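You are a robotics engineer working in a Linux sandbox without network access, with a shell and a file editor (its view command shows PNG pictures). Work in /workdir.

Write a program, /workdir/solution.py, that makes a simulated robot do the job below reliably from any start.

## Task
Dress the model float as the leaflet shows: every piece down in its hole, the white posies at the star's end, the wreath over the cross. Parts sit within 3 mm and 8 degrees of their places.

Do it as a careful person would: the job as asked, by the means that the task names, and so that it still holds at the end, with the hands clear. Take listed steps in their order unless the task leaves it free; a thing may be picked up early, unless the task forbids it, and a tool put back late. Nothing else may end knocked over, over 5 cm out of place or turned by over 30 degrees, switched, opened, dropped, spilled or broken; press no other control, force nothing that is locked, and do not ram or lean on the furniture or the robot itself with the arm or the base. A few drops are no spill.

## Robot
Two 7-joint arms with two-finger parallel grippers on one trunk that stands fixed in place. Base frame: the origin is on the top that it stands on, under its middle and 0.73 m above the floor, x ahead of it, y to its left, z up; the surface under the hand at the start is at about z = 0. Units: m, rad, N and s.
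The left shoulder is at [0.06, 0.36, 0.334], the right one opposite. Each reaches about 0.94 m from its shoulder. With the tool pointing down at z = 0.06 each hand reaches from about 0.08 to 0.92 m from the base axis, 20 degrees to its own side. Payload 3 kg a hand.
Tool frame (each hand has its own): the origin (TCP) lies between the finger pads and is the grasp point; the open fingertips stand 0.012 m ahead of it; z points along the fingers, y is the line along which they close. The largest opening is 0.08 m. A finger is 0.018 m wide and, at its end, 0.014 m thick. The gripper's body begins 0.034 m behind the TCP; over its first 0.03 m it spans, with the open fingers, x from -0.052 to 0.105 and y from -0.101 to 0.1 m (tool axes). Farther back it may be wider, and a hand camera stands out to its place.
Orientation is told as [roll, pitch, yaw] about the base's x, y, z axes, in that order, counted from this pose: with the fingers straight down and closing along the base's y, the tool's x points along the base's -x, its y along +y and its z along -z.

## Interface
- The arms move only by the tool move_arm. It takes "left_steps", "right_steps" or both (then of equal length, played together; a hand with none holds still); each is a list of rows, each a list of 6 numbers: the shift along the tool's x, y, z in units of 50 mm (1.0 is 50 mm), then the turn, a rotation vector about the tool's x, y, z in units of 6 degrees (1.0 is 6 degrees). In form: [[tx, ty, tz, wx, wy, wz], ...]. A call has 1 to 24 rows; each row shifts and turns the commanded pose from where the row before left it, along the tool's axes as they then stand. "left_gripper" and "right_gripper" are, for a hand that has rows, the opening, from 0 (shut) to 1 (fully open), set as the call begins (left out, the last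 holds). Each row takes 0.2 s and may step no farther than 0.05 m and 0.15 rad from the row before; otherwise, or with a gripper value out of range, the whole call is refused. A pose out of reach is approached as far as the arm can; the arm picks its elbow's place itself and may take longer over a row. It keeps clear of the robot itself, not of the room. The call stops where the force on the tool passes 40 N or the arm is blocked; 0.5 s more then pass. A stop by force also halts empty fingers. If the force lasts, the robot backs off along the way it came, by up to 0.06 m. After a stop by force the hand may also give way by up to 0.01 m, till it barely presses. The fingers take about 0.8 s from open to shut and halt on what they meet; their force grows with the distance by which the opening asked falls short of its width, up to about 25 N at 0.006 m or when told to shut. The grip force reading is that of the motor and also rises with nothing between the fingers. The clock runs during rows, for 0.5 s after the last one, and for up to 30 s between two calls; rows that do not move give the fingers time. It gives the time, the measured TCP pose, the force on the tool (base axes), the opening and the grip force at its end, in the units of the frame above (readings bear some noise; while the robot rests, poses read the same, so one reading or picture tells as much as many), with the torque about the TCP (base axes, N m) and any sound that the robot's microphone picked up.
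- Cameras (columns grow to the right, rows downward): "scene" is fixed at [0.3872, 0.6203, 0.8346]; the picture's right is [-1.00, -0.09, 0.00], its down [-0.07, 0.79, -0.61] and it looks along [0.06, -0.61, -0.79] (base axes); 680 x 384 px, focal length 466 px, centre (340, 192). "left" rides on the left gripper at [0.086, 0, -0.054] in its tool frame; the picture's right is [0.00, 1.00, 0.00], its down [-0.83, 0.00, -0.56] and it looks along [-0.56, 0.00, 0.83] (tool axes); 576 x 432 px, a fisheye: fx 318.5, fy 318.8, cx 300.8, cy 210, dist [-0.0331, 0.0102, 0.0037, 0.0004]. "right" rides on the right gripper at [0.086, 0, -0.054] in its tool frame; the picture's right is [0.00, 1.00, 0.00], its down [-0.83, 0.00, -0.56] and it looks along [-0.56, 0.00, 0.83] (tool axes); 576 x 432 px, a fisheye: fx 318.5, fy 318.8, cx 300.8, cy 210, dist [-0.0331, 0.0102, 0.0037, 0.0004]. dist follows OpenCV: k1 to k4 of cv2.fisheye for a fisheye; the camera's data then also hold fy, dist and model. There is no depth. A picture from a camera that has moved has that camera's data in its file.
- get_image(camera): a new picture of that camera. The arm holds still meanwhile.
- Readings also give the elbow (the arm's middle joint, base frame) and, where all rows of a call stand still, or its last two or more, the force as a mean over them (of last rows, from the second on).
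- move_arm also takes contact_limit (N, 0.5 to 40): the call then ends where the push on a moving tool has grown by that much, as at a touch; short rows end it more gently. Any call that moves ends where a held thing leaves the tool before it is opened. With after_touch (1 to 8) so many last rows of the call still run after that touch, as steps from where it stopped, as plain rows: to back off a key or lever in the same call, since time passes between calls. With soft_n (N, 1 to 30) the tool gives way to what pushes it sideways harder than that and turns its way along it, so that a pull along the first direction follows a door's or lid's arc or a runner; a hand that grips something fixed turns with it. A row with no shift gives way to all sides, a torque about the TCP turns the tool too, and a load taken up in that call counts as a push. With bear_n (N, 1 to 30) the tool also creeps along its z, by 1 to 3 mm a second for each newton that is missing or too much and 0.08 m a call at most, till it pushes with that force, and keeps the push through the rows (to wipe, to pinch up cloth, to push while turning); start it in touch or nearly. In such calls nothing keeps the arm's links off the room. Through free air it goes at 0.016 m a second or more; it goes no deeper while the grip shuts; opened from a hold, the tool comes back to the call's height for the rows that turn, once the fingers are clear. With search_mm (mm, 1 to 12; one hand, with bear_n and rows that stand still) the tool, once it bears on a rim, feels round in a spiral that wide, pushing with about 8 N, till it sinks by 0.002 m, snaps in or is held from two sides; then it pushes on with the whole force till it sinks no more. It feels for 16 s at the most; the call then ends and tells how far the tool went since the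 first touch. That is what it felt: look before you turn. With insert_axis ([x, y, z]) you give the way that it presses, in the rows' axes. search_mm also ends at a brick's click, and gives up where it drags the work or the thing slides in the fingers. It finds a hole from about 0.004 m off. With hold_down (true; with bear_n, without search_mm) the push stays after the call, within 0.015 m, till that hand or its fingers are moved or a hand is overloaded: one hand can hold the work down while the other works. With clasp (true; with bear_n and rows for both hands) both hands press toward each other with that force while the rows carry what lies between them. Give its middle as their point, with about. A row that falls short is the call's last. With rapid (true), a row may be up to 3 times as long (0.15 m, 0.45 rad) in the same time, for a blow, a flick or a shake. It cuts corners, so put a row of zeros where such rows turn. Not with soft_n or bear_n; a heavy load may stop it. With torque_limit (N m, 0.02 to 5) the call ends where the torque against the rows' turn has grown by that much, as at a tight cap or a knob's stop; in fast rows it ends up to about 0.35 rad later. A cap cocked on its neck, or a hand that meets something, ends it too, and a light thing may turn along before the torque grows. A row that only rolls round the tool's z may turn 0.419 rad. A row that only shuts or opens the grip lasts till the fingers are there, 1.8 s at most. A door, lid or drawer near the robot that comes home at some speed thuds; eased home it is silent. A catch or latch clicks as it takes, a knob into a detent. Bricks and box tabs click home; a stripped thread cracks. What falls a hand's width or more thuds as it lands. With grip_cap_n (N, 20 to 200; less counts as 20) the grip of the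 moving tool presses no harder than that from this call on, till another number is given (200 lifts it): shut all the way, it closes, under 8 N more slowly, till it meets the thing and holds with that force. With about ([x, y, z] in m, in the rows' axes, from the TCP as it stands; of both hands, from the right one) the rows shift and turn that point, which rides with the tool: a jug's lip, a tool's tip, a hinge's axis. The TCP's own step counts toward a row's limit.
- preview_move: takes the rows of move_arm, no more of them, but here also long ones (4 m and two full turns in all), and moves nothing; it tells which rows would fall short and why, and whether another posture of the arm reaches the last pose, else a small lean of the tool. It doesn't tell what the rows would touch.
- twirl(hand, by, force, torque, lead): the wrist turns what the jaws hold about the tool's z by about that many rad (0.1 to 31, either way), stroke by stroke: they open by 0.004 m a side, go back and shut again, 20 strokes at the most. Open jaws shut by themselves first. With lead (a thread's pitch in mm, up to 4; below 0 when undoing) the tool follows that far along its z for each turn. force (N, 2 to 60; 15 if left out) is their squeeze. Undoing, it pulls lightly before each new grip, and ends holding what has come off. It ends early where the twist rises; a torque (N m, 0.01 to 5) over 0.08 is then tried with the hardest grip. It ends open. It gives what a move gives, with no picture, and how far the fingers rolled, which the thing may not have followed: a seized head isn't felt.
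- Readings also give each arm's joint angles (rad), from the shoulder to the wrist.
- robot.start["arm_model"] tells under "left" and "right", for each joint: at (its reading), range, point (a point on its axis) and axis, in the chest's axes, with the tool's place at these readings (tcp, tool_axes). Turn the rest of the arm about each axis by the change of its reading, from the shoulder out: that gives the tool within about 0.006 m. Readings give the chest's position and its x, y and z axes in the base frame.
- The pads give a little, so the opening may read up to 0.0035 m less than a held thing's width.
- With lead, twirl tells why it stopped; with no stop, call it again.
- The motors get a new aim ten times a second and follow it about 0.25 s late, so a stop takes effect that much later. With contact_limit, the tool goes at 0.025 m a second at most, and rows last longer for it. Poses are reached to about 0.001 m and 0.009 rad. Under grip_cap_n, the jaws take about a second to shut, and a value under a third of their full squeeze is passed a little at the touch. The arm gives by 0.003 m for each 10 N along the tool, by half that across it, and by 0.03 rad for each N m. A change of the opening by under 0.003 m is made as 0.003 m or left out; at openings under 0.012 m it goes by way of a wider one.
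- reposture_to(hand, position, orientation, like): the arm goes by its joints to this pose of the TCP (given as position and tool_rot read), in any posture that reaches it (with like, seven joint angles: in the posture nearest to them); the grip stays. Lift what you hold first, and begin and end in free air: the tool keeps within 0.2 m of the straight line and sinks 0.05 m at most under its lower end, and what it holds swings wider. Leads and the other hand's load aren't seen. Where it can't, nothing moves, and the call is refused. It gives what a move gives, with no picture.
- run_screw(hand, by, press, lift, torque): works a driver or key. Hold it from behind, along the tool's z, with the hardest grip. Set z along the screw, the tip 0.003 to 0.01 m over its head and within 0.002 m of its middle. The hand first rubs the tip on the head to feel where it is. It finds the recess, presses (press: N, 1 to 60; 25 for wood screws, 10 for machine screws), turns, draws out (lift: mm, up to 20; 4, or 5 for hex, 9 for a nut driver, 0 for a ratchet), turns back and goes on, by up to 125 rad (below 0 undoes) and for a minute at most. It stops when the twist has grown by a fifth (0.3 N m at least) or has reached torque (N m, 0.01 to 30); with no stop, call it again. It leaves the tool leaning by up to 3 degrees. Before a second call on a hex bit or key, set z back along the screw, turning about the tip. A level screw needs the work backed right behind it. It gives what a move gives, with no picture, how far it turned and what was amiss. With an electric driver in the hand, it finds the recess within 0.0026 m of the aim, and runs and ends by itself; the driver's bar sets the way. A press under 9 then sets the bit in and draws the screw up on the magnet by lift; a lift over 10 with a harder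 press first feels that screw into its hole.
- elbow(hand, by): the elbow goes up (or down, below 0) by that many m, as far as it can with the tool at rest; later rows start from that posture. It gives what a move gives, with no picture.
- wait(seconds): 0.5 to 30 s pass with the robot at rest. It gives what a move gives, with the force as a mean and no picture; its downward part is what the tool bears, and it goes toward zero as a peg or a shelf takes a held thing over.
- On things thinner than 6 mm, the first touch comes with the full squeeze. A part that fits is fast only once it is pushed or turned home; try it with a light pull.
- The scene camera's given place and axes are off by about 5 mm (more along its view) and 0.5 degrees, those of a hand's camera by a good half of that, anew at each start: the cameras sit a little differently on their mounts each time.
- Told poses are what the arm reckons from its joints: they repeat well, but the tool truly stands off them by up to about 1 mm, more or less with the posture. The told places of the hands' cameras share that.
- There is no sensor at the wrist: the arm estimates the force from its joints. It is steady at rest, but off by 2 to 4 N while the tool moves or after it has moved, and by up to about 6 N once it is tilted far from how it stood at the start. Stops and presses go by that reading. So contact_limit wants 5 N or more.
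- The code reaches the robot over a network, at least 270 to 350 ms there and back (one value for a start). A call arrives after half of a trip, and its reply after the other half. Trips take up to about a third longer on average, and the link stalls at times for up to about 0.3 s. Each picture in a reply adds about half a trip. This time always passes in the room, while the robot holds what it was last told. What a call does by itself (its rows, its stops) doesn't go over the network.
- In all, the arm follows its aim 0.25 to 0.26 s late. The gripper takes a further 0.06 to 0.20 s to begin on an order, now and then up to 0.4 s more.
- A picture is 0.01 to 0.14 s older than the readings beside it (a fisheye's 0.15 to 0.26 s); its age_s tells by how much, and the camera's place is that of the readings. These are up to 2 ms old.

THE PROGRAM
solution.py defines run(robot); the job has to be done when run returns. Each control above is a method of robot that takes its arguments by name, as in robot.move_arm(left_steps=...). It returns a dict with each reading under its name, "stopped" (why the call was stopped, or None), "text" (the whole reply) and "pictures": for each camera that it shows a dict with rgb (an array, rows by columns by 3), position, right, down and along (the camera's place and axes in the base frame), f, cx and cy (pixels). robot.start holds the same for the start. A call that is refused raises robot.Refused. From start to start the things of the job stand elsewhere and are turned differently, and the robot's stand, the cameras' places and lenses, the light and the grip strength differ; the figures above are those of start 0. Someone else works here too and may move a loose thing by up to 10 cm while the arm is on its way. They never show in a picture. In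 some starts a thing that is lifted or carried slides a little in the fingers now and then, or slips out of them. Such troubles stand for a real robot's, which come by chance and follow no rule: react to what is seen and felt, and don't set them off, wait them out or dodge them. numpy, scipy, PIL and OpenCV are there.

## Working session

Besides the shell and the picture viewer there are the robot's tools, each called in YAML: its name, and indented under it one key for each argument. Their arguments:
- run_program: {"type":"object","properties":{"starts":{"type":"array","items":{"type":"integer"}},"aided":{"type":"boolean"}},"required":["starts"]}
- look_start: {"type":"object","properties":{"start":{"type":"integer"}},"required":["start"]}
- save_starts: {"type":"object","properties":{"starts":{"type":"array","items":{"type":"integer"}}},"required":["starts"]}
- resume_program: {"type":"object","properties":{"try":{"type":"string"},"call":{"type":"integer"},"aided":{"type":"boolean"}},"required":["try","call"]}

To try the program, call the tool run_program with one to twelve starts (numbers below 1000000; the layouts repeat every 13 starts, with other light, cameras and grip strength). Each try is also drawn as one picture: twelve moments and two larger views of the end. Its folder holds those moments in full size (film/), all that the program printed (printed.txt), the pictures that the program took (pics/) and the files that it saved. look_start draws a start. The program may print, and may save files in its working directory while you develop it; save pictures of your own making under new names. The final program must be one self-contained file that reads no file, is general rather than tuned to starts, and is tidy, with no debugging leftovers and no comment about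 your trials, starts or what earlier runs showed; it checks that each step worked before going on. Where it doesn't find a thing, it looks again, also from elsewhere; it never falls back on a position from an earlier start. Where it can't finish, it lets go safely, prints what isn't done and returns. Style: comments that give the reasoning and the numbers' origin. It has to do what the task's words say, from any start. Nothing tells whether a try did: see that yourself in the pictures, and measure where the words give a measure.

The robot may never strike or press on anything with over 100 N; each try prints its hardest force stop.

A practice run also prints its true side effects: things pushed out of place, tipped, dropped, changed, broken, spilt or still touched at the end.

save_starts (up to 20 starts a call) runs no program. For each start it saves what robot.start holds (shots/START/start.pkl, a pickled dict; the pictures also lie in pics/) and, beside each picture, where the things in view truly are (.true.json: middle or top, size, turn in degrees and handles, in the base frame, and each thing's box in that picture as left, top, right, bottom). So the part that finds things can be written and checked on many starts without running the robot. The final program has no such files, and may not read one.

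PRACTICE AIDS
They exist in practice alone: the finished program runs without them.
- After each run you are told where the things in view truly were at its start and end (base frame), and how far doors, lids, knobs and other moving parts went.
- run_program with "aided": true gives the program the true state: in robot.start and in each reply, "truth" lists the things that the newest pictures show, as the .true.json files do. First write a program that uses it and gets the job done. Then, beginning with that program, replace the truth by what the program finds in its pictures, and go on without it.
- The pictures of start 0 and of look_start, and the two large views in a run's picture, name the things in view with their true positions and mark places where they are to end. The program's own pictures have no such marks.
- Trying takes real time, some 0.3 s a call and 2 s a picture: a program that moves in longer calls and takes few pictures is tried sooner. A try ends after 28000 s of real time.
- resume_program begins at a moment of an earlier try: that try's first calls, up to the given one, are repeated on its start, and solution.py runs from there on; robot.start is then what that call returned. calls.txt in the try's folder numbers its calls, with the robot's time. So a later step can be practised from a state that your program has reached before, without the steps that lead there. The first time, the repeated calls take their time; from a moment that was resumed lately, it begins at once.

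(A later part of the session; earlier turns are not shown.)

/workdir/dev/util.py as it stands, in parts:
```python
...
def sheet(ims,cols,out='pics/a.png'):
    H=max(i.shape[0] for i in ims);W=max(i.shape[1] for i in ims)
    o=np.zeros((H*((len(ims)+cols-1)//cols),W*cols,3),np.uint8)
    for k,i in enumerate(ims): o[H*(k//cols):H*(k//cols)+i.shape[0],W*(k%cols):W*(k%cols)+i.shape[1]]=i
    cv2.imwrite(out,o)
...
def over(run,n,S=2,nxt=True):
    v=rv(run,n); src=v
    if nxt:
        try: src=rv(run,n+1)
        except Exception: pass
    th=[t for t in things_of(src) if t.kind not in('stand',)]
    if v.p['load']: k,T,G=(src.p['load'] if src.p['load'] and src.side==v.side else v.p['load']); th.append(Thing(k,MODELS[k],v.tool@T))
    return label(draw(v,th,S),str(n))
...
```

```bash
cd /workdir; ls runs/028_start106 runs/028_start106/film; ls runs/028_start106/pics | tail -12; cat dev/util.py | head -60
```

```text
runs/028_start106:
calls.txt
film
film.png
pics
printed.txt
solution.py

runs/028_start106/film:
00_0s.png
01_39s.png
02_111s.png
03_158s.png
04_228s.png
05_352s.png
06_489s.png
07_747s.png
08_875s.png
09_1031s.png
10_1272s.png
11_1472s.png
966_right.json
966_right.png
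969_right.json
969_right.png
974_left.json
974_left.png
976_left.json
976_left.png
981_right.json
981_right.png
983_right.json
983_right.png
from lib import *
import pickle,glob,time,json
np.set_printoptions(precision=2,suppress=True,linewidth=200)
def load(f): return pickle.load(open(f,'rb'))
def toolpose(r,h): return pose(r[h+'_position'],Rotation.from_euler('xyz',r[h+'_tool_rot']).as_matrix()@FINGERS_DOWN)
def mkview(f,h,mount):
    p=load(f); v=View(p,mount,np.ones(3),toolpose(p['reading'],h),p['reading'][h+'_width']); v.name=f.split('/')[-1][:-4]; v.p=p; return v
def draw(view,things,S=3,crop=None,others=True):
    im=cv2.resize(view.rgb[:,:,::-1],None,fx=S,fy=S,interpolation=cv2.INTER_CUBIC)
    for t in things:
        P,N,_=outline(view,t.model,t.T,[o for o in things if o is not t] if others else [],3 if t.model.radius<.1 else 6)
        for u in view.project(carry(t.T,P)): cv2.circle(im,tuple(int(x) for x in ((u+.5)*S-.5)*16),16,(255,0,0) if t.model.radius<.1 else (255,0,255),-1,cv2.LINE_AA,4)
    if crop is not None:
        c,w,h=crop; u=((view.project(np.array(c))+.5)*S).astype(int); im=cv2.copyMakeBorder(im,h,h,w,w,0); u=np.clip(u,0,np.array(im.shape[1::-1])-[2*w,2*h]); im=im[u[1]+h//2:u[1]+h//2+h,u[0]+w//2:u[0]+w//2+w]
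    return im
def sheet(ims,cols,out='pics/a.png'):
    H=max(i.shape[0] for i in ims);W=max(i.shape[1] for i in ims)
    o=np.zeros((H*((len(ims)+cols-1)//cols),W*cols,3),np.uint8)
    for k,i in enumerate(ims): o[H*(k//cols):H*(k//cols)+i.shape[0],W*(k%cols):W*(k%cols)+i.shape[1]]=i
    cv2.imwrite(out,o)
SURV={int(d.split('start')[1]):d for d in sorted(glob.glob('runs/007_*')+glob.glob('runs/008_*'))}
def truth(s):
    T={}
    for c in ('scene','left','right'):
        for t in json.load(open(f'shots/{s}/pics/000_{c}.true.json'))['things']: T[(t['name'],tuple(t['centre']))]=t
    return list(T.values())
def yaw(T): return np.degrees(np.arctan2(T[1,0],T[0,0]))
def ortho(view,T,model,z0,z1,half,S=8):
    # picture of the plane through the axis, facing the camera
    e=spot(inv(T),view.eye); u=unit(np.cross([0,0,1],e))
    zz=np.arange(z1,z0,-1/S); xx=np.arange(-half,half,1/S)
    P=(xx[None,:,None]*u+zz[:,None,None]*UP)*MM
    px=view.project(carry(T,P.reshape(-1,3))).reshape(len(zz),len(xx),2).astype(np.float32)
    im=cv2.remap(view.rgb[:,:,::-1],px,None,cv2.INTER_CUBIC)
    pts,_,_=outline(view,model,T,[],1)
    n=np.cross(u,UP); t=(0-e@n)/((pts-e)@n); Q=(e+(pts-e)*t[:,None])/MM
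    for q in Q: cv2.circle(im,(int((q@u+half)*S),int((z1-q[2])*S)),1,(255,0,0),-1)
    for z in range(int(z0)//10*10+10,int(z1),10):
        y=int((z1-z)*S); cv2.line(im,(0,y),(12,y),(0,255,255),1); cv2.putText(im,str(z),(12,y+4),0,.4,(0,255,255),1)
    for x in range(-half//5*5,half,5): X=int((x+half)*S); cv2.line(im,(X,0),(X,10 if x%10 else 20),(0,255,255),1)
    return im
def surv(s,hands=('right','left')):
    C=load('dev/cal.pkl')[s]
    return [mkview(f,h,C[h][0]) for h in hands for f in sorted(glob.glob(f'{SURV[s]}/{h[0]}?.pkl'))],C[hands[0]][1]
def orthophoto(v,z,x0,x1,y0,y1,S):
    xs=np.arange(x1,x0,-1e-3/S); ys=np.arange(y1,y0,-1e-3/S)
    P=np.stack([*np.meshgrid(xs,ys,indexing='ij'),np.full((len(xs),len(ys)),z)],-1)
    return cv2.remap(v.rgb[:,:,::-1],v.project(P).astype(np.float32),None,cv2.INTER_CUBIC)
def plan(v,T,z,hx,hy,S=3,grid=20):
    xs=np.arange(-hx,hx,1/S); ys=np.arange(hy,-hy,-1/S)
    X,Y=np.meshgrid(xs,ys); P=np.stack([X,Y,np.full(X.shape,z)],-1)*MM
    im=cv2.remap(v.rgb[:,:,::-1],v.project(carry(T,P.reshape(-1,3))).reshape(*X.shape,2).astype(np.float32),None,cv2.INTER_CUBIC)
    for x in range(-(hx//grid)*grid,hx,grid):
        cv2.putText(im,str(x),(int((x+hx)*S)-8,12),0,.35,(0,255,255))
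        for y in range(-(hy//grid)*grid,hy,grid): cv2.circle(im,(int((x+hx)*S),int((hy-y)*S)),1,(255,255,0),-1)
    for y in range(-(hy//grid)*grid,hy,grid): cv2.putText(im,str(y),(0,int((hy-y)*S)+4),0,.35,(0,255,255))
    return im
def rv(run,n):
    p=load(f'runs/{run}/v%03d.pkl'%n); p['rgb']=cv2.imdecode(p['rgb'],1); h=p['side']
    o='left' if h=='right' else 'right'; v=View(p,p['mount'],p.get('white',np.ones(3)),toolpose(p['reading'],h),p['reading'][h+'_width'],[Thing('hand',Model(gripper_solids(p['reading'][o+'_width']),spacing=None),toolpose(p['reading'],o))]); v.p=p; v.name='v%03d'%n; v.side=h; return v
```

```bash
cd /workdir; cat > dev/ends.py <<'E'
import sys,glob,cv2,numpy as np,re
ims=[]
for d in sorted(glob.glob(f'runs/{sys.argv[1]}_start*')):
    if len(sys.argv)>2 and d.split('start')[1] not in sys.argv[2:]: continue
    fs=sorted(glob.glob(d+'/pics/*.png'),key=lambda f:int(f.split('/')[-1].split('_')[0]))
    for f in (fs[-4],fs[-2]):
        im=cv2.imread(f)[10:380,100:500].copy(); cv2.putText(im,d.split('start')[1],(5,20),0,.7,(0,255,255),2); ims.append(im)
cols=4;H,W=ims[0].shape[:2]
o=np.zeros((H*((len(ims)+cols-1)//cols),W*cols,3),np.uint8)
for k,i in enumerate(ims): o[H*(k//cols):H*(k//cols)+H,W*(k%cols):W*(k%cols)+W]=i
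cv2.imwrite('pics/a.png',o)
E
python dev/ends.py 028
```

```text
(no output)
```

View /workdir/pics/a.png

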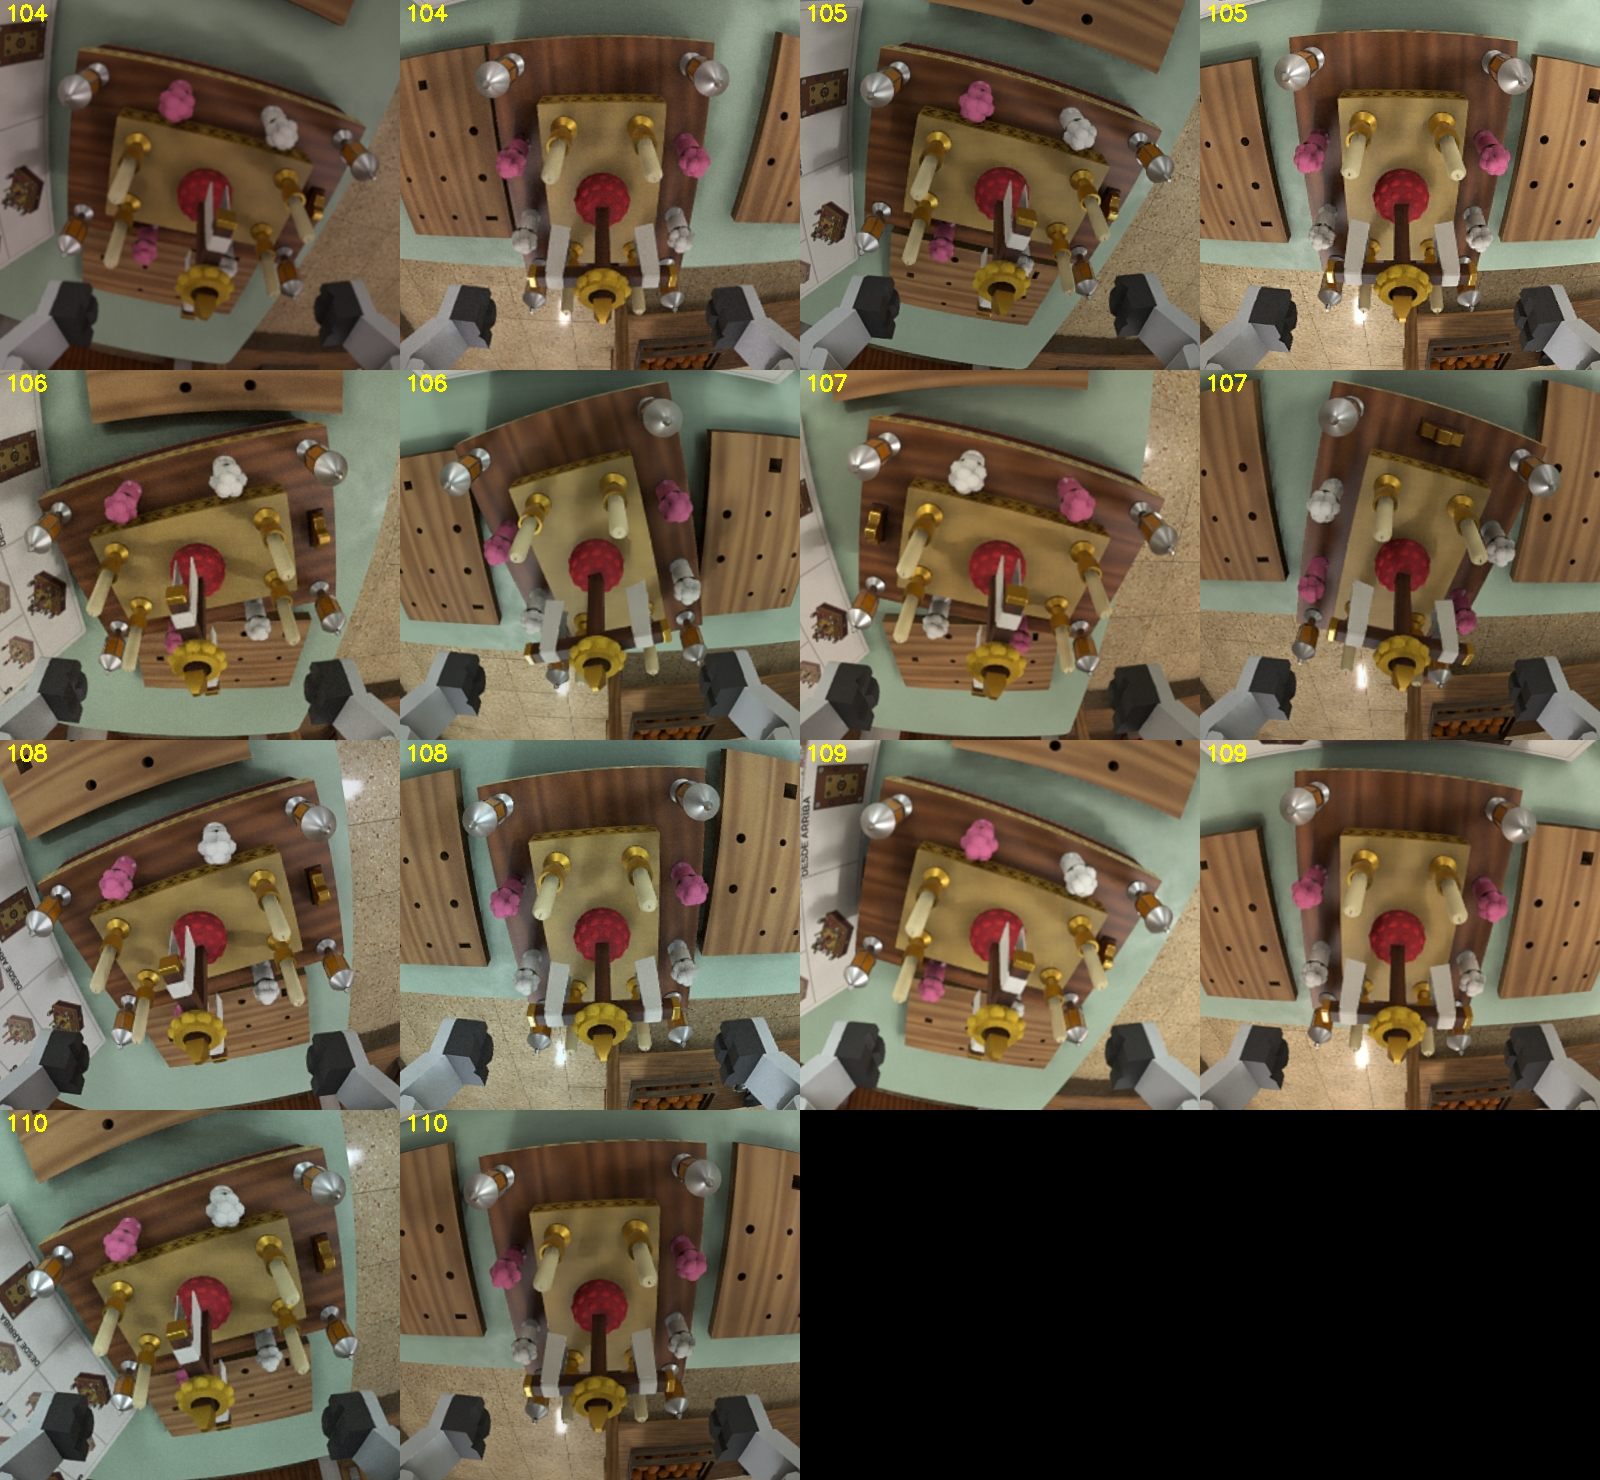

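```bash
cd /workdir
head -5 runs/028_start106/calls.txt | cut -c1-300; grep -n -i -E "stop|touch|grown" runs/028_start106/calls.txt | cut -c1-260 | head -30
```

```text
1 2.4 s reposture_to
2 4.3 s reposture_to
3 4.7 s get_image
4 7.3 s reposture_to
5 7.7 s get_image
```

run_program:
  starts: [111,112,113,114,115,116]

```text
start 111: the program ran to its end; ended at 1184 s after 769 calls; force stops 0; side effects: none; picture: runs/029_start111/film.png
truly, at the start (base frame, m): model float middle [0.42, 0.043, 0.054], turned 132.0 degrees; white posy middle [0.732, -0.217, 0.013], turned 134.0 degrees; pink posy middle [0.666, -0.123, 0.044], turned 138.0 degrees; brass knocker middle [0.62, -0.082, 0.029], turned 138.0 degrees; gilt candlestick middle [0.67, -0.313, 0.026], turned -131.0 degrees; gilt candlestick middle [0.696, -0.248, 0.026], turned 165.0 degrees; little taper middle [0.574, -0.132, 0.037], turned 138.0 degrees; little lantern middle [0.621, -0.266, 0.054], turned 138.0 degrees; little lantern middle [0.575, -0.224, 0.054], turned 138.0 degrees; little taper middle [0.529, -0.183, 0.037], turned 138.0 degrees; wooden cross middle [0.53, -0.275, 0.076], turned 138.0 degrees; yellow wreath middle [0.356, 0.205, 0.027], turned 135.0 degrees; pink posy middle [0.313, 0.249, 0.044], turned 135.0 degrees; white posy middle [0.269, 0.293, 0.044], turned 135.0 degrees; little taper middle [0.308, 0.157, 0.037], turned 135.0 degrees; gilt candlestick middle [0.264, 0.201, 0.034], turned 135.0 degrees
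truly, at the end (base frame, m): model float middle [0.42, 0.043, 0.054], turned 132.0 degrees; white posy middle [0.399, 0.135, 0.104], turned -145.0 degrees; pink posy middle [0.441, -0.05, 0.104], turned 145.0 degrees; brass knocker middle [0.515, 0.127, 0.089], turned 132.0 degrees; gilt candlestick middle [0.451, 0.116, 0.122], turned -75.0 degrees; gilt candlestick middle [0.496, 0.065, 0.122], turned -161.0 degrees; little taper middle [0.451, 0.116, 0.166], turned 167.0 degrees; little lantern middle [0.57, 0.065, 0.114], turned 166.0 degrees; little lantern middle [0.459, 0.188, 0.114], turned 175.0 degrees; little taper middle [0.496, 0.065, 0.166], turned 167.0 degrees; wooden cross middle [0.419, 0.042, 0.185], turned 132.0 degrees; yellow wreath middle [0.42, 0.043, 0.228], turned 123.0 degrees; pink posy middle [0.33, 0.074, 0.104], turned 121.0 degrees; white posy middle [0.509, 0.011, 0.104], turned 87.0 degrees; little taper middle [0.389, -0.031, 0.166], turned 133.0 degrees; gilt candlestick middle [0.389, -0.031, 0.122], turned 110.0 degrees
Setback: the right hand didn't get to its aim: stopped (right hand): the held thing left the tool; the commanded pose is now the measured one.
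The float is dressed.

start 112: the program ran to its end; ended at 1303 s after 795 calls; force stops 0; side effects: none; picture: runs/029_start112/film.png
truly, at the start (base frame, m): model float middle [0.422, -0.003, 0.054], turned -50.0 degrees; white posy middle [0.75, -0.22, 0.013], turned 54.0 degrees; pink posy middle [0.654, -0.295, 0.019], turned 52.0 degrees; brass knocker middle [0.556, -0.053, 0.009], turned 40.0 degrees; gilt candlestick middle [0.73, -0.236, 0.026], turned 95.0 degrees; gilt candlestick middle [0.684, -0.257, 0.026], turned 163.0 degrees; little taper middle [0.581, -0.116, 0.037], turned 135.0 degrees; little lantern middle [0.621, -0.252, 0.054], turned 135.0 degrees; little lantern middle [0.577, -0.208, 0.054], turned 135.0 degrees; little taper middle [0.533, -0.164, 0.037], turned 135.0 degrees; wooden cross middle [0.529, -0.256, 0.076], turned 135.0 degrees; yellow wreath middle [0.356, 0.205, 0.027], turned 135.0 degrees; pink posy middle [0.313, 0.249, 0.044], turned 135.0 degrees; white posy middle [0.269, 0.293, 0.044], turned 135.0 degrees; little taper middle [0.308, 0.157, 0.037], turned 135.0 degrees; gilt candlestick middle [0.264, 0.201, 0.034], turned 135.0 degrees
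truly, at the end (base frame, m): model float middle [0.422, -0.003, 0.054], turned -50.0 degrees; white posy middle [0.439, -0.097, 0.104], turned -67.0 degrees; pink posy middle [0.51, -0.039, 0.104], turned 93.0 degrees; brass knocker middle [0.324, -0.084, 0.089], turned -51.0 degrees; gilt candlestick middle [0.344, -0.023, 0.122], turned 136.0 degrees; gilt candlestick middle [0.388, -0.075, 0.122], turned -172.0 degrees; little taper middle [0.388, -0.075, 0.166], turned 155.0 degrees; little lantern middle [0.271, -0.02, 0.114], turned -173.0 degrees; little lantern middle [0.376, -0.148, 0.114], turned 154.0 degrees; little taper middle [0.344, -0.023, 0.166], turned 165.0 degrees; wooden cross middle [0.421, -0.004, 0.185], turned 130.0 degrees; yellow wreath middle [0.421, -0.004, 0.228], turned 99.0 degrees; pink posy middle [0.404, 0.09, 0.104], turned 126.0 degrees; white posy middle [0.333, 0.031, 0.104], turned 127.0 degrees; little taper middle [0.499, 0.016, 0.166], turned 102.0 degrees; gilt candlestick middle [0.455, 0.069, 0.122], turned 111.0 degrees
Setback: the mound doesn't go into its place.
Setback: the mound doesn't go into its place.
The float is dressed.

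start 113: the program ran to its end; ended at 1477 s after 920 calls; force stops 0; side effects: none; picture: runs/029_start113/film.png
truly, at the start (base frame, m): model float middle [0.417, -0.004, 0.054], turned -28.0 degrees; white posy middle [0.717, -0.156, 0.044], turned 135.0 degrees; pink posy middle [0.673, -0.112, 0.044], turned 135.0 degrees; brass knocker middle [0.629, -0.068, 0.029], turned 135.0 degrees; gilt candlestick middle [0.654, -0.305, 0.026], turned -41.0 degrees; gilt candlestick middle [0.73, -0.252, 0.011], turned 48.0 degrees; little taper middle [0.581, -0.116, 0.037], turned 135.0 degrees; little lantern middle [0.621, -0.252, 0.054], turned 135.0 degrees; little lantern middle [0.577, -0.208, 0.054], turned 135.0 degrees; little taper middle [0.533, -0.164, 0.037], turned 135.0 degrees; wooden cross middle [0.529, -0.256, 0.076], turned 135.0 degrees; yellow wreath middle [0.356, 0.205, 0.027], turned 135.0 degrees; pink posy middle [0.313, 0.249, 0.044], turned 135.0 degrees; white posy middle [0.269, 0.293, 0.044], turned 135.0 degrees; little taper middle [0.308, 0.157, 0.037], turned 135.0 degrees; gilt candlestick middle [0.264, 0.201, 0.034], turned 135.0 degrees
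truly, at the end (base frame, m): model float middle [0.47, 0.051, 0.054], turned -29.0 degrees; white posy middle [0.376, 0.05, 0.104], turned 174.0 degrees; pink posy middle [0.42, 0.13, 0.104], turned -169.0 degrees; brass knocker middle [0.41, -0.061, 0.089], turned 152.0 degrees; gilt candlestick middle [0.406, 0.004, 0.122], turned 5.0 degrees; gilt candlestick middle [0.475, 0.13, 0.122], turned -152.0 degrees; little taper middle [0.407, 0.004, 0.166], turned 133.0 degrees; little lantern middle [0.337, -0.021, 0.114], turned -171.0 degrees; little lantern middle [0.482, -0.101, 0.114], turned 151.0 degrees; little taper middle [0.466, -0.029, 0.166], turned 142.0 degrees; wooden cross middle [0.47, 0.05, 0.185], turned 151.0 degrees; yellow wreath middle [0.472, 0.049, 0.228], turned 142.0 degrees; pink posy middle [0.565, 0.051, 0.104], turned 102.0 degrees; white posy middle [0.522, -0.03, 0.104], turned 101.0 degrees; little taper middle [0.535, 0.098, 0.166], turned 119.0 degrees; gilt candlestick middle [0.466, -0.029, 0.122], turned 85.0 degrees
Setback: the float isn't where it was.
The float is dressed.

start 114: the program ran to its end; ended at 1694 s after 1025 calls; force stops 0; side effects: none; picture: runs/029_start114/film.png
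truly, at the start (base frame, m): model float middle [0.433, 0.01, 0.054], turned 143.0 degrees; white posy middle [0.793, -0.169, 0.013], turned 142.0 degrees; pink posy middle [0.677, -0.269, 0.013], turned 130.0 degrees; brass knocker middle [0.754, -0.06, 0.009], turned -61.0 degrees; gilt candlestick middle [0.758, -0.201, 0.026], turned -106.0 degrees; gilt candlestick middle [0.558, -0.388, 0.026], turned 104.0 degrees; little taper middle [0.581, -0.116, 0.037], turned 135.0 degrees; little lantern middle [0.621, -0.252, 0.054], turned 135.0 degrees; little lantern middle [0.462, -0.164, 0.047], turned -122.0 degrees; little taper middle [0.533, -0.164, 0.037], turned 135.0 degrees; wooden cross middle [0.529, -0.256, 0.076], turned 135.0 degrees; yellow wreath middle [0.356, 0.205, 0.027], turned 135.0 degrees; pink posy middle [0.313, 0.249, 0.044], turned 135.0 degrees; white posy middle [0.269, 0.293, 0.044], turned 135.0 degrees; little taper middle [0.308, 0.157, 0.037], turned 135.0 degrees; gilt candlestick middle [0.264, 0.201, 0.034], turned 135.0 degrees
truly, at the end (base frame, m): model float middle [0.433, 0.01, 0.054], turned 143.0 degrees; white posy middle [0.394, 0.097, 0.104], turned -133.0 degrees; pink posy middle [0.339, 0.024, 0.104], turned -48.0 degrees; brass knocker middle [0.508, 0.112, 0.089], turned 144.0 degrees; gilt candlestick middle [0.449, 0.088, 0.122], turned -71.0 degrees; gilt candlestick middle [0.504, 0.048, 0.122], turned 155.0 degrees; little taper middle [0.504, 0.048, 0.166], turned 141.0 degrees; little lantern middle [0.575, 0.062, 0.114], turned 166.0 degrees; little lantern middle [0.423, -0.141, 0.114], turned -138.0 degrees; little taper middle [0.362, -0.028, 0.166], turned 146.0 degrees; wooden cross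 middle [0.433, 0.009, 0.185], turned 144.0 degrees; yellow wreath middle [0.433, 0.009, 0.228], turned 128.0 degrees; pink posy middle [0.472, -0.077, 0.104], turned 107.0 degrees; white posy middle [0.527, -0.003, 0.104], turned 93.0 degrees; little taper middle [0.418, -0.067, 0.166], turned 95.0 degrees; gilt candlestick middle [0.417, -0.068, 0.122], turned 97.0 degrees
Setback: the right hand didn't get to its aim: stopped in row 1 (right hand): the held thing left the tool; the commanded pose is now the measured one.
Setback: the lantern isn't where the right hand should hold it.
Setback: the lantern isn't where the right hand should hold it.
The float is dressed.

start 115: the program ran to its end; ended at 1219 s after 780 calls; force stops 0; side effects: none; picture: runs/029_start115/film.png
truly, at the start (base frame, m): model float middle [0.413, -0.017, 0.054], turned 124.0 degrees; white posy middle [0.715, -0.149, 0.044], turned 136.0 degrees; pink posy middle [0.67, -0.106, 0.044], turned 136.0 degrees; brass knocker middle [0.709, -0.036, 0.009], turned 112.0 degrees; gilt candlestick middle [0.65, -0.311, 0.026], turned 138.0 degrees; gilt candlestick middle [0.609, -0.355, 0.026], turned -13.0 degrees; little taper middle [0.578, -0.113, 0.037], turned 136.0 degrees; little lantern middle [0.621, -0.247, 0.054], turned 136.0 degrees; little lantern middle [0.576, -0.205, 0.054], turned 136.0 degrees; little taper middle [0.531, -0.162, 0.037], turned 136.0 degrees; wooden cross middle [0.529, -0.254, 0.076], turned 136.0 degrees; yellow wreath middle [0.347, 0.176, 0.027], turned 134.0 degrees; pink posy middle [0.341, 0.324, 0.013], turned -11.0 degrees; white posy middle [0.26, 0.265, 0.044], turned 134.0 degrees; little taper middle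 [0.298, 0.129, 0.037], turned 134.0 degrees; gilt candlestick middle [0.255, 0.173, 0.034], turned 134.0 degrees
truly, at the end (base frame, m): model float middle [0.413, -0.017, 0.054], turned 124.0 degrees; white posy middle [0.498, -0.06, 0.104], turned 151.0 degrees; pink posy middle [0.422, -0.112, 0.104], turned 165.0 degrees; brass knocker middle [0.519, 0.055, 0.089], turned 125.0 degrees; gilt candlestick middle [0.454, 0.052, 0.122], turned 174.0 degrees; gilt candlestick middle [0.492, -0.004, 0.122], turned 12.0 degrees; little taper middle [0.491, -0.004, 0.166], turned 137.0 degrees; little lantern middle [0.564, -0.014, 0.114], turned 165.0 degrees; little lantern middle [0.471, 0.123, 0.114], turned 164.0 degrees; little taper middle [0.454, 0.051, 0.166], turned 140.0 degrees; wooden cross middle [0.413, -0.017, 0.185], turned 124.0 degrees; yellow wreath middle [0.413, -0.017, 0.228], turned 127.0 degrees; pink posy middle [0.329, 0.025, 0.104], turned 108.0 degrees; white posy middle [0.405, 0.077, 0.104], turned 110.0 degrees; little taper middle [0.372, -0.086, 0.166], turned 85.0 degrees; gilt candlestick middle [0.373, -0.086, 0.122], turned 80.0 degrees
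Setback: the candlestick isn't where the right hand should hold it.
Setback: the candlestick isn't where the right hand should hold it.
The float is dressed.

start 116: the program ran to its end; ended at 1477 s after 873 calls; force stops 0; side effects: none; picture: runs/029_start116/film.png
truly, at the start (base frame, m): model float middle [0.455, 0.01, 0.054], turned -41.0 degrees; white posy middle [0.66, -0.297, 0.013], turned 84.0 degrees; pink posy middle [0.651, -0.383, 0.013], turned 110.0 degrees; brass knocker middle [0.743, -0.083, 0.009], turned 6.0 degrees; gilt candlestick middle [0.669, -0.211, 0.034], turned 133.0 degrees; gilt candlestick middle [0.732, -0.248, 0.026], turned 132.0 degrees; little taper middle [0.585, -0.12, 0.037], turned 133.0 degrees; little lantern middle [0.619, -0.257, 0.054], turned 133.0 degrees; little lantern middle [0.577, -0.212, 0.054], turned 133.0 degrees; little taper middle [0.535, -0.166, 0.037], turned 133.0 degrees; wooden cross middle [0.527, -0.258, 0.076], turned 133.0 degrees; yellow wreath middle [0.356, 0.205, 0.027], turned 135.0 degrees; pink posy middle [0.313, 0.249, 0.044], turned 135.0 degrees; white posy middle [0.351, 0.313, 0.013], turned -79.0 degrees; little taper middle [0.308, 0.157, 0.037], turned 135.0 degrees; gilt candlestick middle [0.057, 0.185, 0.011], turned -149.0 degrees
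truly, at the end (base frame, m): model float middle [0.455, 0.01, 0.054], turned -41.0 degrees; white posy middle [0.488, -0.079, 0.104], turned -138.0 degrees; pink posy middle [0.548, -0.01, 0.104], turned -36.0 degrees; brass knocker middle [0.372, -0.086, 0.089], turned -40.0 degrees; gilt candlestick middle [0.435, -0.067, 0.122], turned 155.0 degrees; gilt candlestick middle [0.382, -0.022, 0.122], turned 166.0 degrees; little taper middle [0.383, -0.023, 0.166], turned 156.0 degrees; little lantern middle [0.31, -0.032, 0.114], turned 173.0 degrees; little lantern middle [0.435, -0.14, 0.114], turned 142.0 degrees; little taper middle [0.435, -0.067, 0.166], turned 131.0 degrees; wooden cross middle [0.455, 0.011, 0.185], turned 140.0 degrees; yellow wreath middle [0.455, 0.012, 0.228], turned 104.0 degrees; pink posy middle [0.423, 0.098, 0.104], turned 121.0 degrees; white posy middle [0.362, 0.029, 0.104], turned 153.0 degrees; little taper middle [0.528, 0.041, 0.166], turned 105.0 degrees; gilt candlestick middle [0.528, 0.042, 0.122], turned -2.0 degrees
The float is dressed.
```

```bash
cd /workdir; python dev/ends.py 029
```

```text
(no output)
```

View /workdir/pics/a.png

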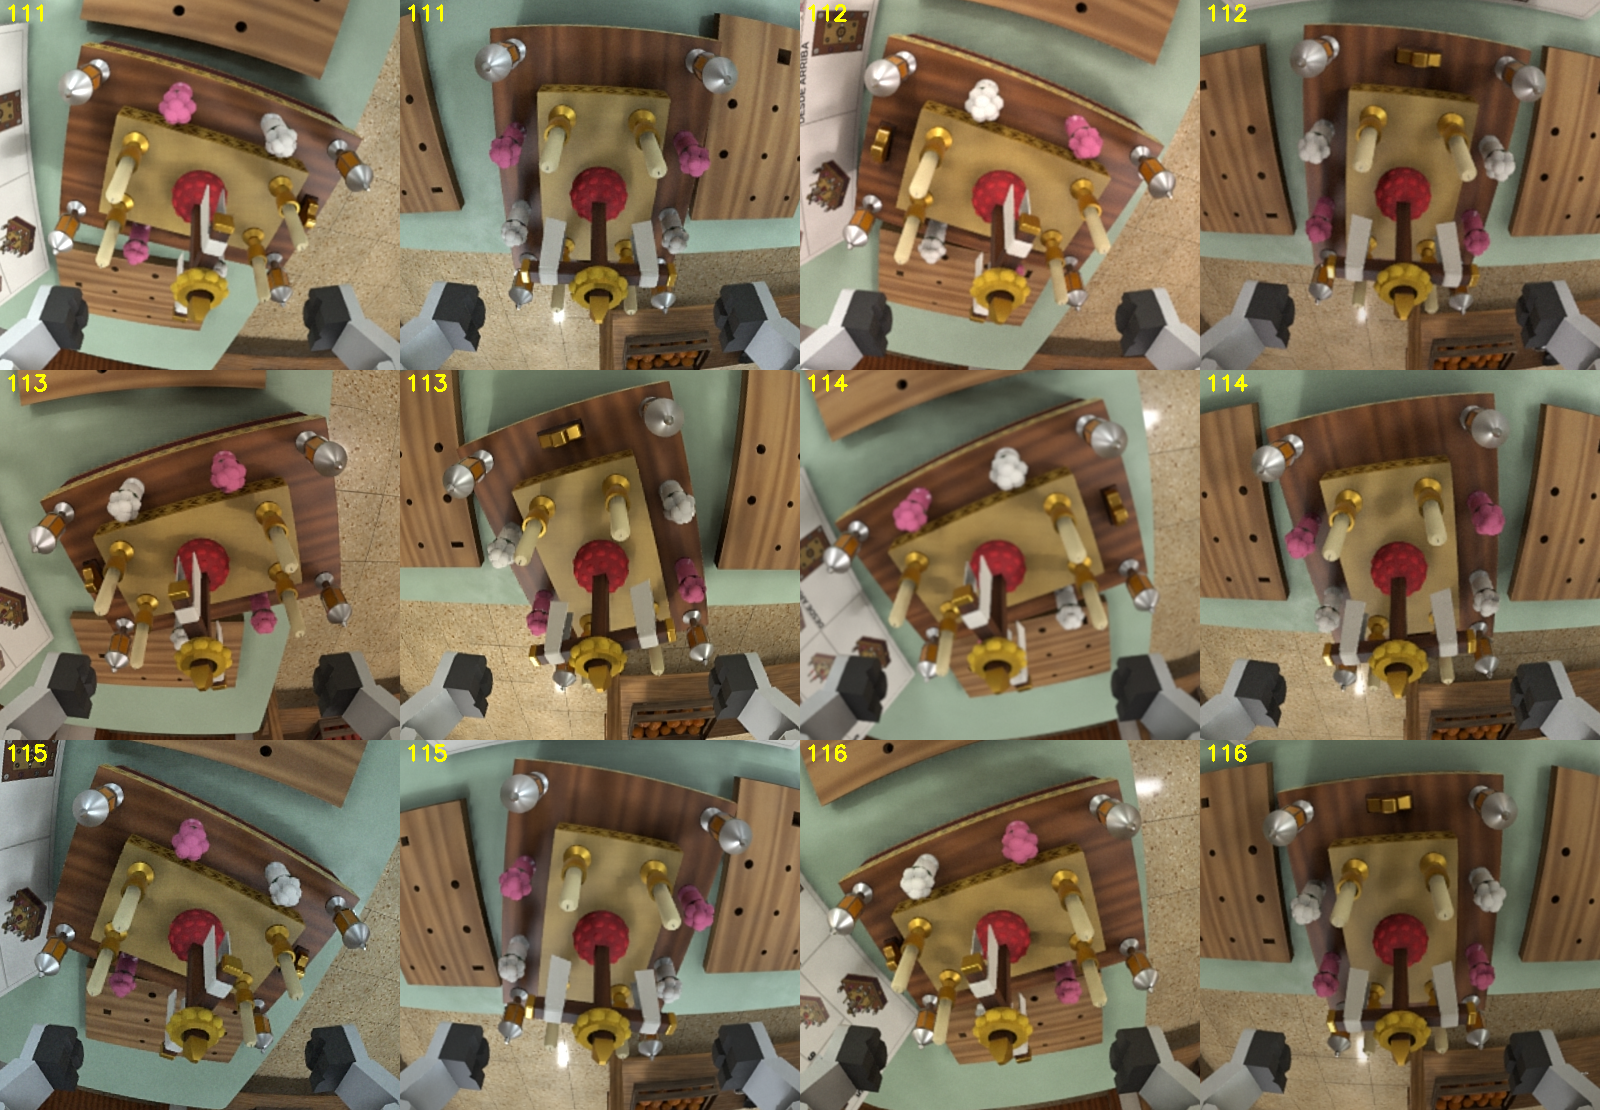

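```bash
cd /workdir; sed -n 1,45p runs/027_start97/log.txt | cut -c1-220; sed -n 60,120p dev/util.py; grep -n "PLACES" src/48_scene.py src/47_finding.py | head -5
```

```text
> hand_over right  
    [1] PREVIEW right hand would fall short: row 2, 3, 4, 5, 6 (row 2: the arm would meet the other arm; short by 0.008 m and 0.0 rad; another posture of the arm reaches the last pose)
    WRIGGLE right [ 59. -58.  73.]
    [3] t1555 r move n6 cont=6 [336.2 314.9 119.5] q [ 0.8  0.9  0.5  1.5 -0.5  0.9 -0.9] F [-0.  1. -2.] w22.4   
    [5] t1557 r move n4 [336.5 314.4 299.5] q [ 0.8  0.6  0.6  1.3 -0.4  1.2 -1. ] F [-1.  0. -1.] w22.4   
    [6] t1559 r repo n0 [419.9  81.5 238.4] q [ 0.4  0.6  0.4  1.6  0.2  1.6 -0.1] F [-1. -0. -2.] w22.4   
    [7] t1561 r repo n0 [441.6 -76.  299.3] q [0.  0.5 0.3 1.8 0.8 2.  0.7] F [-1. -1. -3.] w22.4   
    [9] t1563 r move n2 [440.8 -75.6 232. ] q [0.  0.6 0.3 1.8 0.7 2.  0.6] F [-0.  0. -1.] w22.4   
['stopped', 'text', 'taken', 'pictures'] None
    [10] look right v001
      fit find_load lantern n359 s0.32 w0.29 d[-0.1 -0.3 -0.1] r[-1.   0.4  0.3] 
      load lantern [ 0.8 -0.   5.3] [1.   0.   0.09] doubts 1
    [11] t1567 l repo n0 [413.7 -60.2 370.4] q [ 0.6 -0.1  0.2  2.1 -0.   0.9 -1.8] F [0. 2. 1.] w39.4   
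    [13] t1569 l move n1 grip=0.44 [415.9 -59.7 369.3] q [ 0.6 -0.1  0.2  2.1 -0.   0.9 -1.8] F [0. 1. 2.] w35.4   
    [14] look left v002
      fit hand_over lantern n154 s0.33 w0.31 d[ 0.1 -2.5 -2.2] r[ 0.1  0.7 -0. ] 
    [15] t1570 l move n1 [413.  -56.9 379.8] q [ 0.8 -0.1  0.1  2.1 -0.   1.  -1.8] F [-1.  1. -0.] w35.4   
    [16] look right v003
      fit find_load lantern n359 s0.33 w0.30 d[-0.1 -0.2 -0.2] r[-1.   0.5  0.3] 
      load lantern [ 0.8 -0.   5.3] [1.   0.   0.09] doubts 2
PRINT Setback: the lantern isn't where the right hand should hold it.
> hand_over right  
    [17] t1576 l repo n0 [391.5 514.7 388.1] q [-0.4 -0.6 -0.   2.5 -0.   1.3 -0.8] F [1. 0. 0.] w35.4   
    [19] t1578 r move n7 [361.3 -90.3 243.2] q [-0.   0.4  0.3  2.2  0.9  1.9  0.5] F [ 0. -1. -4.] w22.4   
    [20] look right v004
      fit find_load lantern n358 s0.31 w0.27 d[ 0.   0.  -0.2] r[-1.5  1.   0.3] 
      load lantern [ 0.8 -0.   5.3] [1.   0.   0.09] doubts 3
    [21] t1582 l repo n0 [354.6 -82.  384. ] q [ 0.8 -0.1  0.2  2.1  0.   1.1 -0.1] F [0. 2. 1.] w35.4   
    [22] look left v005
      fit hand_over lantern n156 s0.36 w0.34 d[ 1.3 -2.5 -2. ] r[-1.  -0.6  0. ] 
    [24] t1586 l move n3 cont=6 [355.8 -85.8 327.7] q [ 0.8 -0.1  0.2  2.2  0.   1.  -0.1] F [-1.  2.  3.] w35.5   
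    [25] look left v006
      fit hand_over lantern n369 s0.30 w0.27 d[ 0.8 -0.1  0.5] r[-1.4 -0.6 -0. ] 
    [26] t1588 l move n4 [354.6 -81.9 394.4] q [ 0.8 -0.1  0.2  2.   0.   1.2 -0.1] F [-0.  1. -0.] w35.4   
    [27] look right v007
      fit find_load lantern n363 s0.31 w0.28 d[ 0.1  0.1 -0.2] r[-1.4  1.   0.3] 
      load lantern [ 0.8 -0.   5.3] [1.   0.   0.09] doubts 4
PRINT Setback: the lantern isn't where the right hand should hold it.
> lay_down right
    [28] t1593 l repo n0 [391.7 515.  387.6] q [-0.4 -0.6 -0.   2.5 -0.   1.2 -0.8] F [ 0. -0.  0.] w35.4   
    [30] t1594 r move n1 [361.  -90.3 254.7] q [-0.   0.4  0.3  2.2  0.9  1.9  0.5] F [ 0. -2. -4.] w22.4   
    [31] t1596 r repo n0 [ 456.5 -248.4  193. ] q [-0.1  0.2  0.2  2.2  0.4  1.5 -0. ] F [-1. -1. -1.] w22.4   
    OTHER POSTURE [-0.19  0.06  0.08  2.18 -0.11  1.02 -0.56] [-0.08  0.06 -0.04  2.19 -0.1   1.02 -0.57]
    [32] t1598 r repo n0 [ 570.1 -431.3  254.3] q [-0.2  0.1  0.1  2.2 -0.1  1.  -0.6] F [-0.  0. -2.] w22.4   
    [34] t1600 r move n3 [ 570.6 -430.5  154. ] q [-0.1  0.2 -0.   2.3 -0.1  0.8 -0.5] F [-1.  0.  1.] w22.4   
    o='left' if h=='right' else 'right'; v=View(p,p['mount'],p.get('white',np.ones(3)),toolpose(p['reading'],h),p['reading'][h+'_width'],[Thing('hand',Model(gripper_solids(p['reading'][o+'_width']),spacing=None),toolpose(p['reading'],o))]); v.p=p; v.name='v%03d'%n; v.side=h; return v
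def label(im,t): im=np.ascontiguousarray(im); cv2.putText(im,t,(4,16),0,.55,(0,255,255),2); return im
def show(run,ns,cols=4,S=.75): sheet([label(cv2.resize(rv(run,n).rgb[:,:,::-1],None,fx=S,fy=S),str(n)) for n in ns],cols)
KIND={'gilt candlestick':'candlestick','little lantern':'lantern','brass knocker':'knocker','white posy':'white posy','pink posy':'pink posy','little taper':'taper','wooden cross':'cross','yellow wreath':'wreath'}
def tthing(t):
    if t['name']=='model float': return Thing('float',FLOAT,flat_pose(*t['centre'][:2],0,t['yaw']*DEG))
    m=MODELS[KIND[t['name']]]; A=rot(UP*t['yaw']*DEG)@rot((t['tilt']*DEG,0,0)); return Thing(KIND[t['name']],m,pose(t['centre']-A@m.centre,A))
ALL={**MODELS,'float':FLOAT,'board':BOARD,'leaflet':LEAFLET,'stand':STAND}
def things_of(v): return [Thing(k,ALL[k],T,FLAT if f else FREE) for k,T,f in v.p['things']]
def over(run,n,S=2,nxt=True):
    v=rv(run,n); src=v
    if nxt:
        try: src=rv(run,n+1)
        except Exception: pass
    th=[t for t in things_of(src) if t.kind not in('stand',)]
    if v.p['load']: k,T,G=(src.p['load'] if src.p['load'] and src.side==v.side else v.p['load']); th.append(Thing(k,MODELS[k],v.tool@T))
    return label(draw(v,th,S),str(n))
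class Rb: pass
def job_at(run,n,s=None):
    v=rv(run,n); s=int(run.split('start')[1])%13 if s is None else s
    r=Rb(); r.start=load(f'shots/{s}/start.pkl'); J=Job(r); J.arms[0].readings.update(v.p['reading'])
    S=Scene.__new__(Scene); th=things_of(v); S.arms=J.arms; g=lambda k:[t for t in th if t.kind==k]
    S.stand,S.float,S.boards,S.leaflet=g('stand')[0],g('float')[0],g('board'),(g('leaflet')+[None])[0]
    S.table=load(f'dev/scene{22 if s==9 else s}.pkl')[0]; S.loose=[]; S.seated={}
    for t in th:
        if t.kind in MODELS:
            pl=[p for p in PLACES if p.kind==t.kind and sits_at(t.kind,t.T,S.goal(p),.003)]
            if pl: S.seated[pl[0]]=t
            else: S.loose.append(t)
    J.scene=S
    if v.p['load']:
        k,T,G=v.p['load']; a=[a for a in J.arms if a.side==v.side][0]; a.load=Load(Thing(k,MODELS[k],a.tool@T),a.tool,SITES[k][0],SITES[k][0].opening); a.load.T=T; a.load.gripped=G
    return J,v
def desc(p): return f"{p.arm.side[0]} {p.site.role}{p.site.height*1e3:.0f} m{p.margin*1e3:.1f} tilt{np.degrees(angle(p.tool[:3,2],-UP)):.0f} pitch{np.degrees(angle(p.tool[:3,2],-p.piece.T[:3,2])):.0f}"
src/48_scene.py:31:PLACES = leaflet_order()
src/48_scene.py:98:        return sum(place.kind == kind for place in PLACES) - sum(thing.kind == kind for thing in known)
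src/48_scene.py:205:        guesses = [self.piece_at(place) for place in PLACES if place not in self.seated]
src/48_scene.py:218:        for piece, place in itertools.product(list(self.loose), PLACES):
```

```bash
cd /workdir; cat dev/hook.py | cut -c1-260; ls runs/029_start115; cat runs/029_start115/printed.txt
```

```text
# ---- dev hook
import pickle as _pk, time as _tm, sys as _sys, builtins as _bi, functools as _ft
np.set_printoptions(precision=2,suppress=True,linewidth=220)
_log=open('log.txt','w',buffering=1)
def log(*a): _bi.print(*a,file=_log)
def print(*a):
    _bi.print(f'[{_N[0]}]',*[str(x)[:130] for x in a]); log('PRINT',*a); _SB[0]+=str(a[0]).startswith('Setback')
    if _SB[0]>=CAP[0] and str(a[0]).startswith('Setback'): raise Abort
_order=Arm.order; _look=Arm.look; _N=[0,0]; _J=[None]; _TR=[None]
def _o(self,control,**k):
    if self.readings['t']>CAP[1]: raise Abort
    _N[0]+=1
    try: st=_order(self,control,**k)
    except Hitch as e: log(f'    [{_N[0]}] REFUSED',self.side,control,self.joints.round(1),np.round(k.get('like',0),1),str(e)[-90:]); raise
    r=self.readings
    if 'like' in k and np.abs(self.joints-k['like']).max()>.1: log('    OTHER POSTURE',self.joints.round(2),np.round(k['like'],2))
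    if st and self.load and 'left the tool' in st: _N[0]+=1
    rows=k.get(self.side+'_steps',[]); opt={a.replace(self.side+'_','')[:4]:(round(b,2) if isinstance(b,float) else b) for a,b in k.items() if not a.endswith('_steps') and a not in('like','position','orientation','hand','insert_axis')}
    log(f"    [{_N[0]}] t{r['t']:.0f} {self.side[0]} {control[:4]} n{len(rows)}",*[f'{a}={b}' for a,b in opt.items()],(self.tool[:3,3]*1e3).round(1),'q',self.joints.round(1),'F',self.reading('force').round(0),'w%.1f'%(self.width*1e3),(st or '')[:110].replace('
    return st
def _l(self,*a,**k):
    _N[0]+=1; _N[1]+=1; r=self.robot.get_image
    class P:
        def get_image(s,**kw):
            x=r(**kw); _N[1]>1 or log(list(x),x['stopped']); p=dict(x['pictures'][self.side]); p['reading']={a:b for a,b in {**self.readings,**x}.items() if a not in('pictures','truth','arm_model','text')}; p['truth']=_TR[0]=x.get('truth'); p['mount']=self.mou
            p['load']=None if self.load is None else (self.load.kind,self.load.T,self.load.gripped)
            S=_J[0].scene; p['things']=[(t.kind,t.T,t.slack is FLAT) for t in S.things] if S else []
            q=dict(p); q['rgb']=cv2.imencode('.png',np.asarray(p['rgb']))[1]; _pk.dump(q,open('v%03d.pkl'%_N[1],'wb')); return x
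    keep=self.robot; self.robot=P()
    try: v=_look(self,*a,**k)
    finally: self.robot=keep
    v.name='v%03d'%_N[1]; log(f'    [{_N[0]}] look',self.side,v.name); return v
_tt=Arm.go_by
def _t(self,corners,*a):
    r=_tt(self,corners,*a)
    if not r: log('    REPLAN',self.side,self.joints.round(2),[c.round(2) for c in corners])
    return r
Arm.go_by=_t
_fs=Arm.falls_short
def _s(self,rows):
    _N[0]+=1; r=self.robot.preview_move(**{self.side+'_steps':rows})
    if 'every row is in reach' not in r['text']: log(f'    [{_N[0]}] PREVIEW',r['text'][:330])
    return 'short by' in r['text']
Arm.falls_short=_s
_te=Arm.try_each
def _e(self,goals): log('    WRIGGLE',self.side,((goals[0]-self.tool)[:3,3]*1e3).round()); return _te(self,goals)
Arm.try_each=_e
_fp=find_path
def find_path(arm,q,heights):
    try: return _fp(arm,q,heights)
    except Hitch: log('    NOPATH',arm.side,arm.joints.round(1),q.round(1)); raise
class Abort(BaseException): pass
CAP=[26,4500]; _SB=[0]
Arm.order=_o; Arm.look=_l
_NAME={id(m):k for k,m in [*MODELS.items(),('float',FLOAT),('board',BOARD),('leaflet',LEAFLET)]}
_fit=Fit.__init__
def _f(self,model,T,views,*a,**k):
    _fit(self,model,T,views,*a,**k)
    f=_sys._getframe(1); who=f.f_code.co_name
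    if who=='fit': who=f.f_back.f_code.co_name
    if who in('rate','<genexpr>') or self.count==0: return
    c=spot(self.T,model.centre); d=(c-spot(T,model.centre))*1e3; tr=''
    for t in _TR[0] or []:
        if _NAME[id(model)].split()[-1] in t['name'] and np.linalg.norm(c-t['centre'])<.02: tr='true-err %s'%((c-t['centre'])*1e3).round(1)
    log(f'      fit {who} {_NAME[id(model)]} n{self.count} s{self.support:.2f} w{self.weakest:.2f} d{d.round(1)} r{(turn_of(self.T[:3,:3]@T[:3,:3].T)/DEG).round(1)}',tr)
Fit.__init__=_f
def _d(x):
    if isinstance(x,Pick): return f"<{x.piece.kind} {(x.piece.centre*1e3).round()} {x.arm.side} {x.site.role}{x.site.height*1e3:.0f} m{x.margin*1e3:.1f} tilt{angle(x.tool[:3,2],-UP)/DEG:.0f} op{x.opening*1e3:.0f} sk{angle(squareness(x.site,x.piece.T[:3,:3],x.t
    if isinstance(x,Push): return f"<PUSH {x.piece.kind} {(x.piece.centre*1e3).round()} {x.arm.side} by {(x.stroke*1e3).round()} z{x.tool[2,3]*1e3:.0f} op{x.opening*1e3:.0f} merit{x.merit:.1f}>"
    if isinstance(x,Arm): return x.side
    if isinstance(x,Place): return f'{x.kind}@{(x.T[:2,3]*1e3).round()}'
    if isinstance(x,np.ndarray) and x.shape==(3,): return str((x*1e3).round())
    if isinstance(x,Thing): return f'{x.kind}{(x.centre*1e3).round()}'
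    return ''
def _wrap(name):
    fn=getattr(Job,name,None)
    if fn is None: return
    def w(self,*a,**k):
        _J[0]=self; t=_tm.process_time()
        if name not in('choose_pick','choose_push','choose_rescue','find_load','run'): log('>',name,*map(_d,a))
        r=fn(self,*a,**k)
        if name=='run': import resource; print('END cpu %.0f rss %d MB t %.0f'%(_tm.process_time(),resource.getrusage(0).ru_maxrss/1024,self.arms[0].readings['t']))
        if name=='search': S=self.scene; log('  searched: missing',{k:S.missing(k) for k in MODELS if S.missing(k)},[_d(p)+('' if p.slack is FLAT else 'FREE')+' %.2f'%p.support for p in S.loose if np.linalg.norm(p.centre-a[0])<.1])
        if name in('choose_pick','choose_push'): log('  chose',_d(r),'%.1fs'%(_tm.process_time()-t))
        if name=='choose_rescue' and r: log('  RESCUE',_d(r))
        if name=='find_load': L=a[0].load; log('      load',L.kind,(L.T[:3,3]*1e3).round(1),L.T[:3,2].round(3),'doubts',L.doubts)
        if name=='tune': log('  mount',(a[0].mount[:3,3]*1e3).round(1),(turn_of(a[0].mount[:3,:3])/DEG).round(2))
        if name=='survey':
            S=self.scene; log('  scene float',(S.float.T[:2,3]*1e3).round(),round(np.arctan2(S.float.T[1,0],S.float.T[0,0])/DEG,1),'boards',len(S.boards),'seated',len(S.seated),'missing',{k:S.missing(k) for k in MODELS if S.missing(k)},'odd',[_d(p)+('' if p.sl
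        return r
    setattr(Job,name,w)
for _n in 'run survey tune choose_pick take hand_over seat find_load lay_down push search choose_push choose_clearing choose_rescue let_go inspect'.split(): _wrap(_n)
_run=run
def run(robot):
    try: _run(robot)
    except Abort: _bi.print('ABORTED at',_N[0],'t',_J[0].arms[0].readings['t'],'seated',len(_J[0].scene.seated))
calls.txt
film
film.png
pics
printed.txt
solution.py
Setback: the candlestick isn't where the right hand should hold it.
Setback: the candlestick isn't where the right hand should hold it.
The float is dressed.
```

```bash
cd /workdir; export OMP_NUM_THREADS=1 OPENBLAS_NUM_THREADS=1; python - <<'E'
from dev.util import *
ims=[cv2.resize(over('027_start97',n,S=2,nxt=False)[300:864,250:950],None,fx=.8,fy=.8) for n in (1,4,6)]
sheet(ims,3)
E
```

```text
(no output)
```

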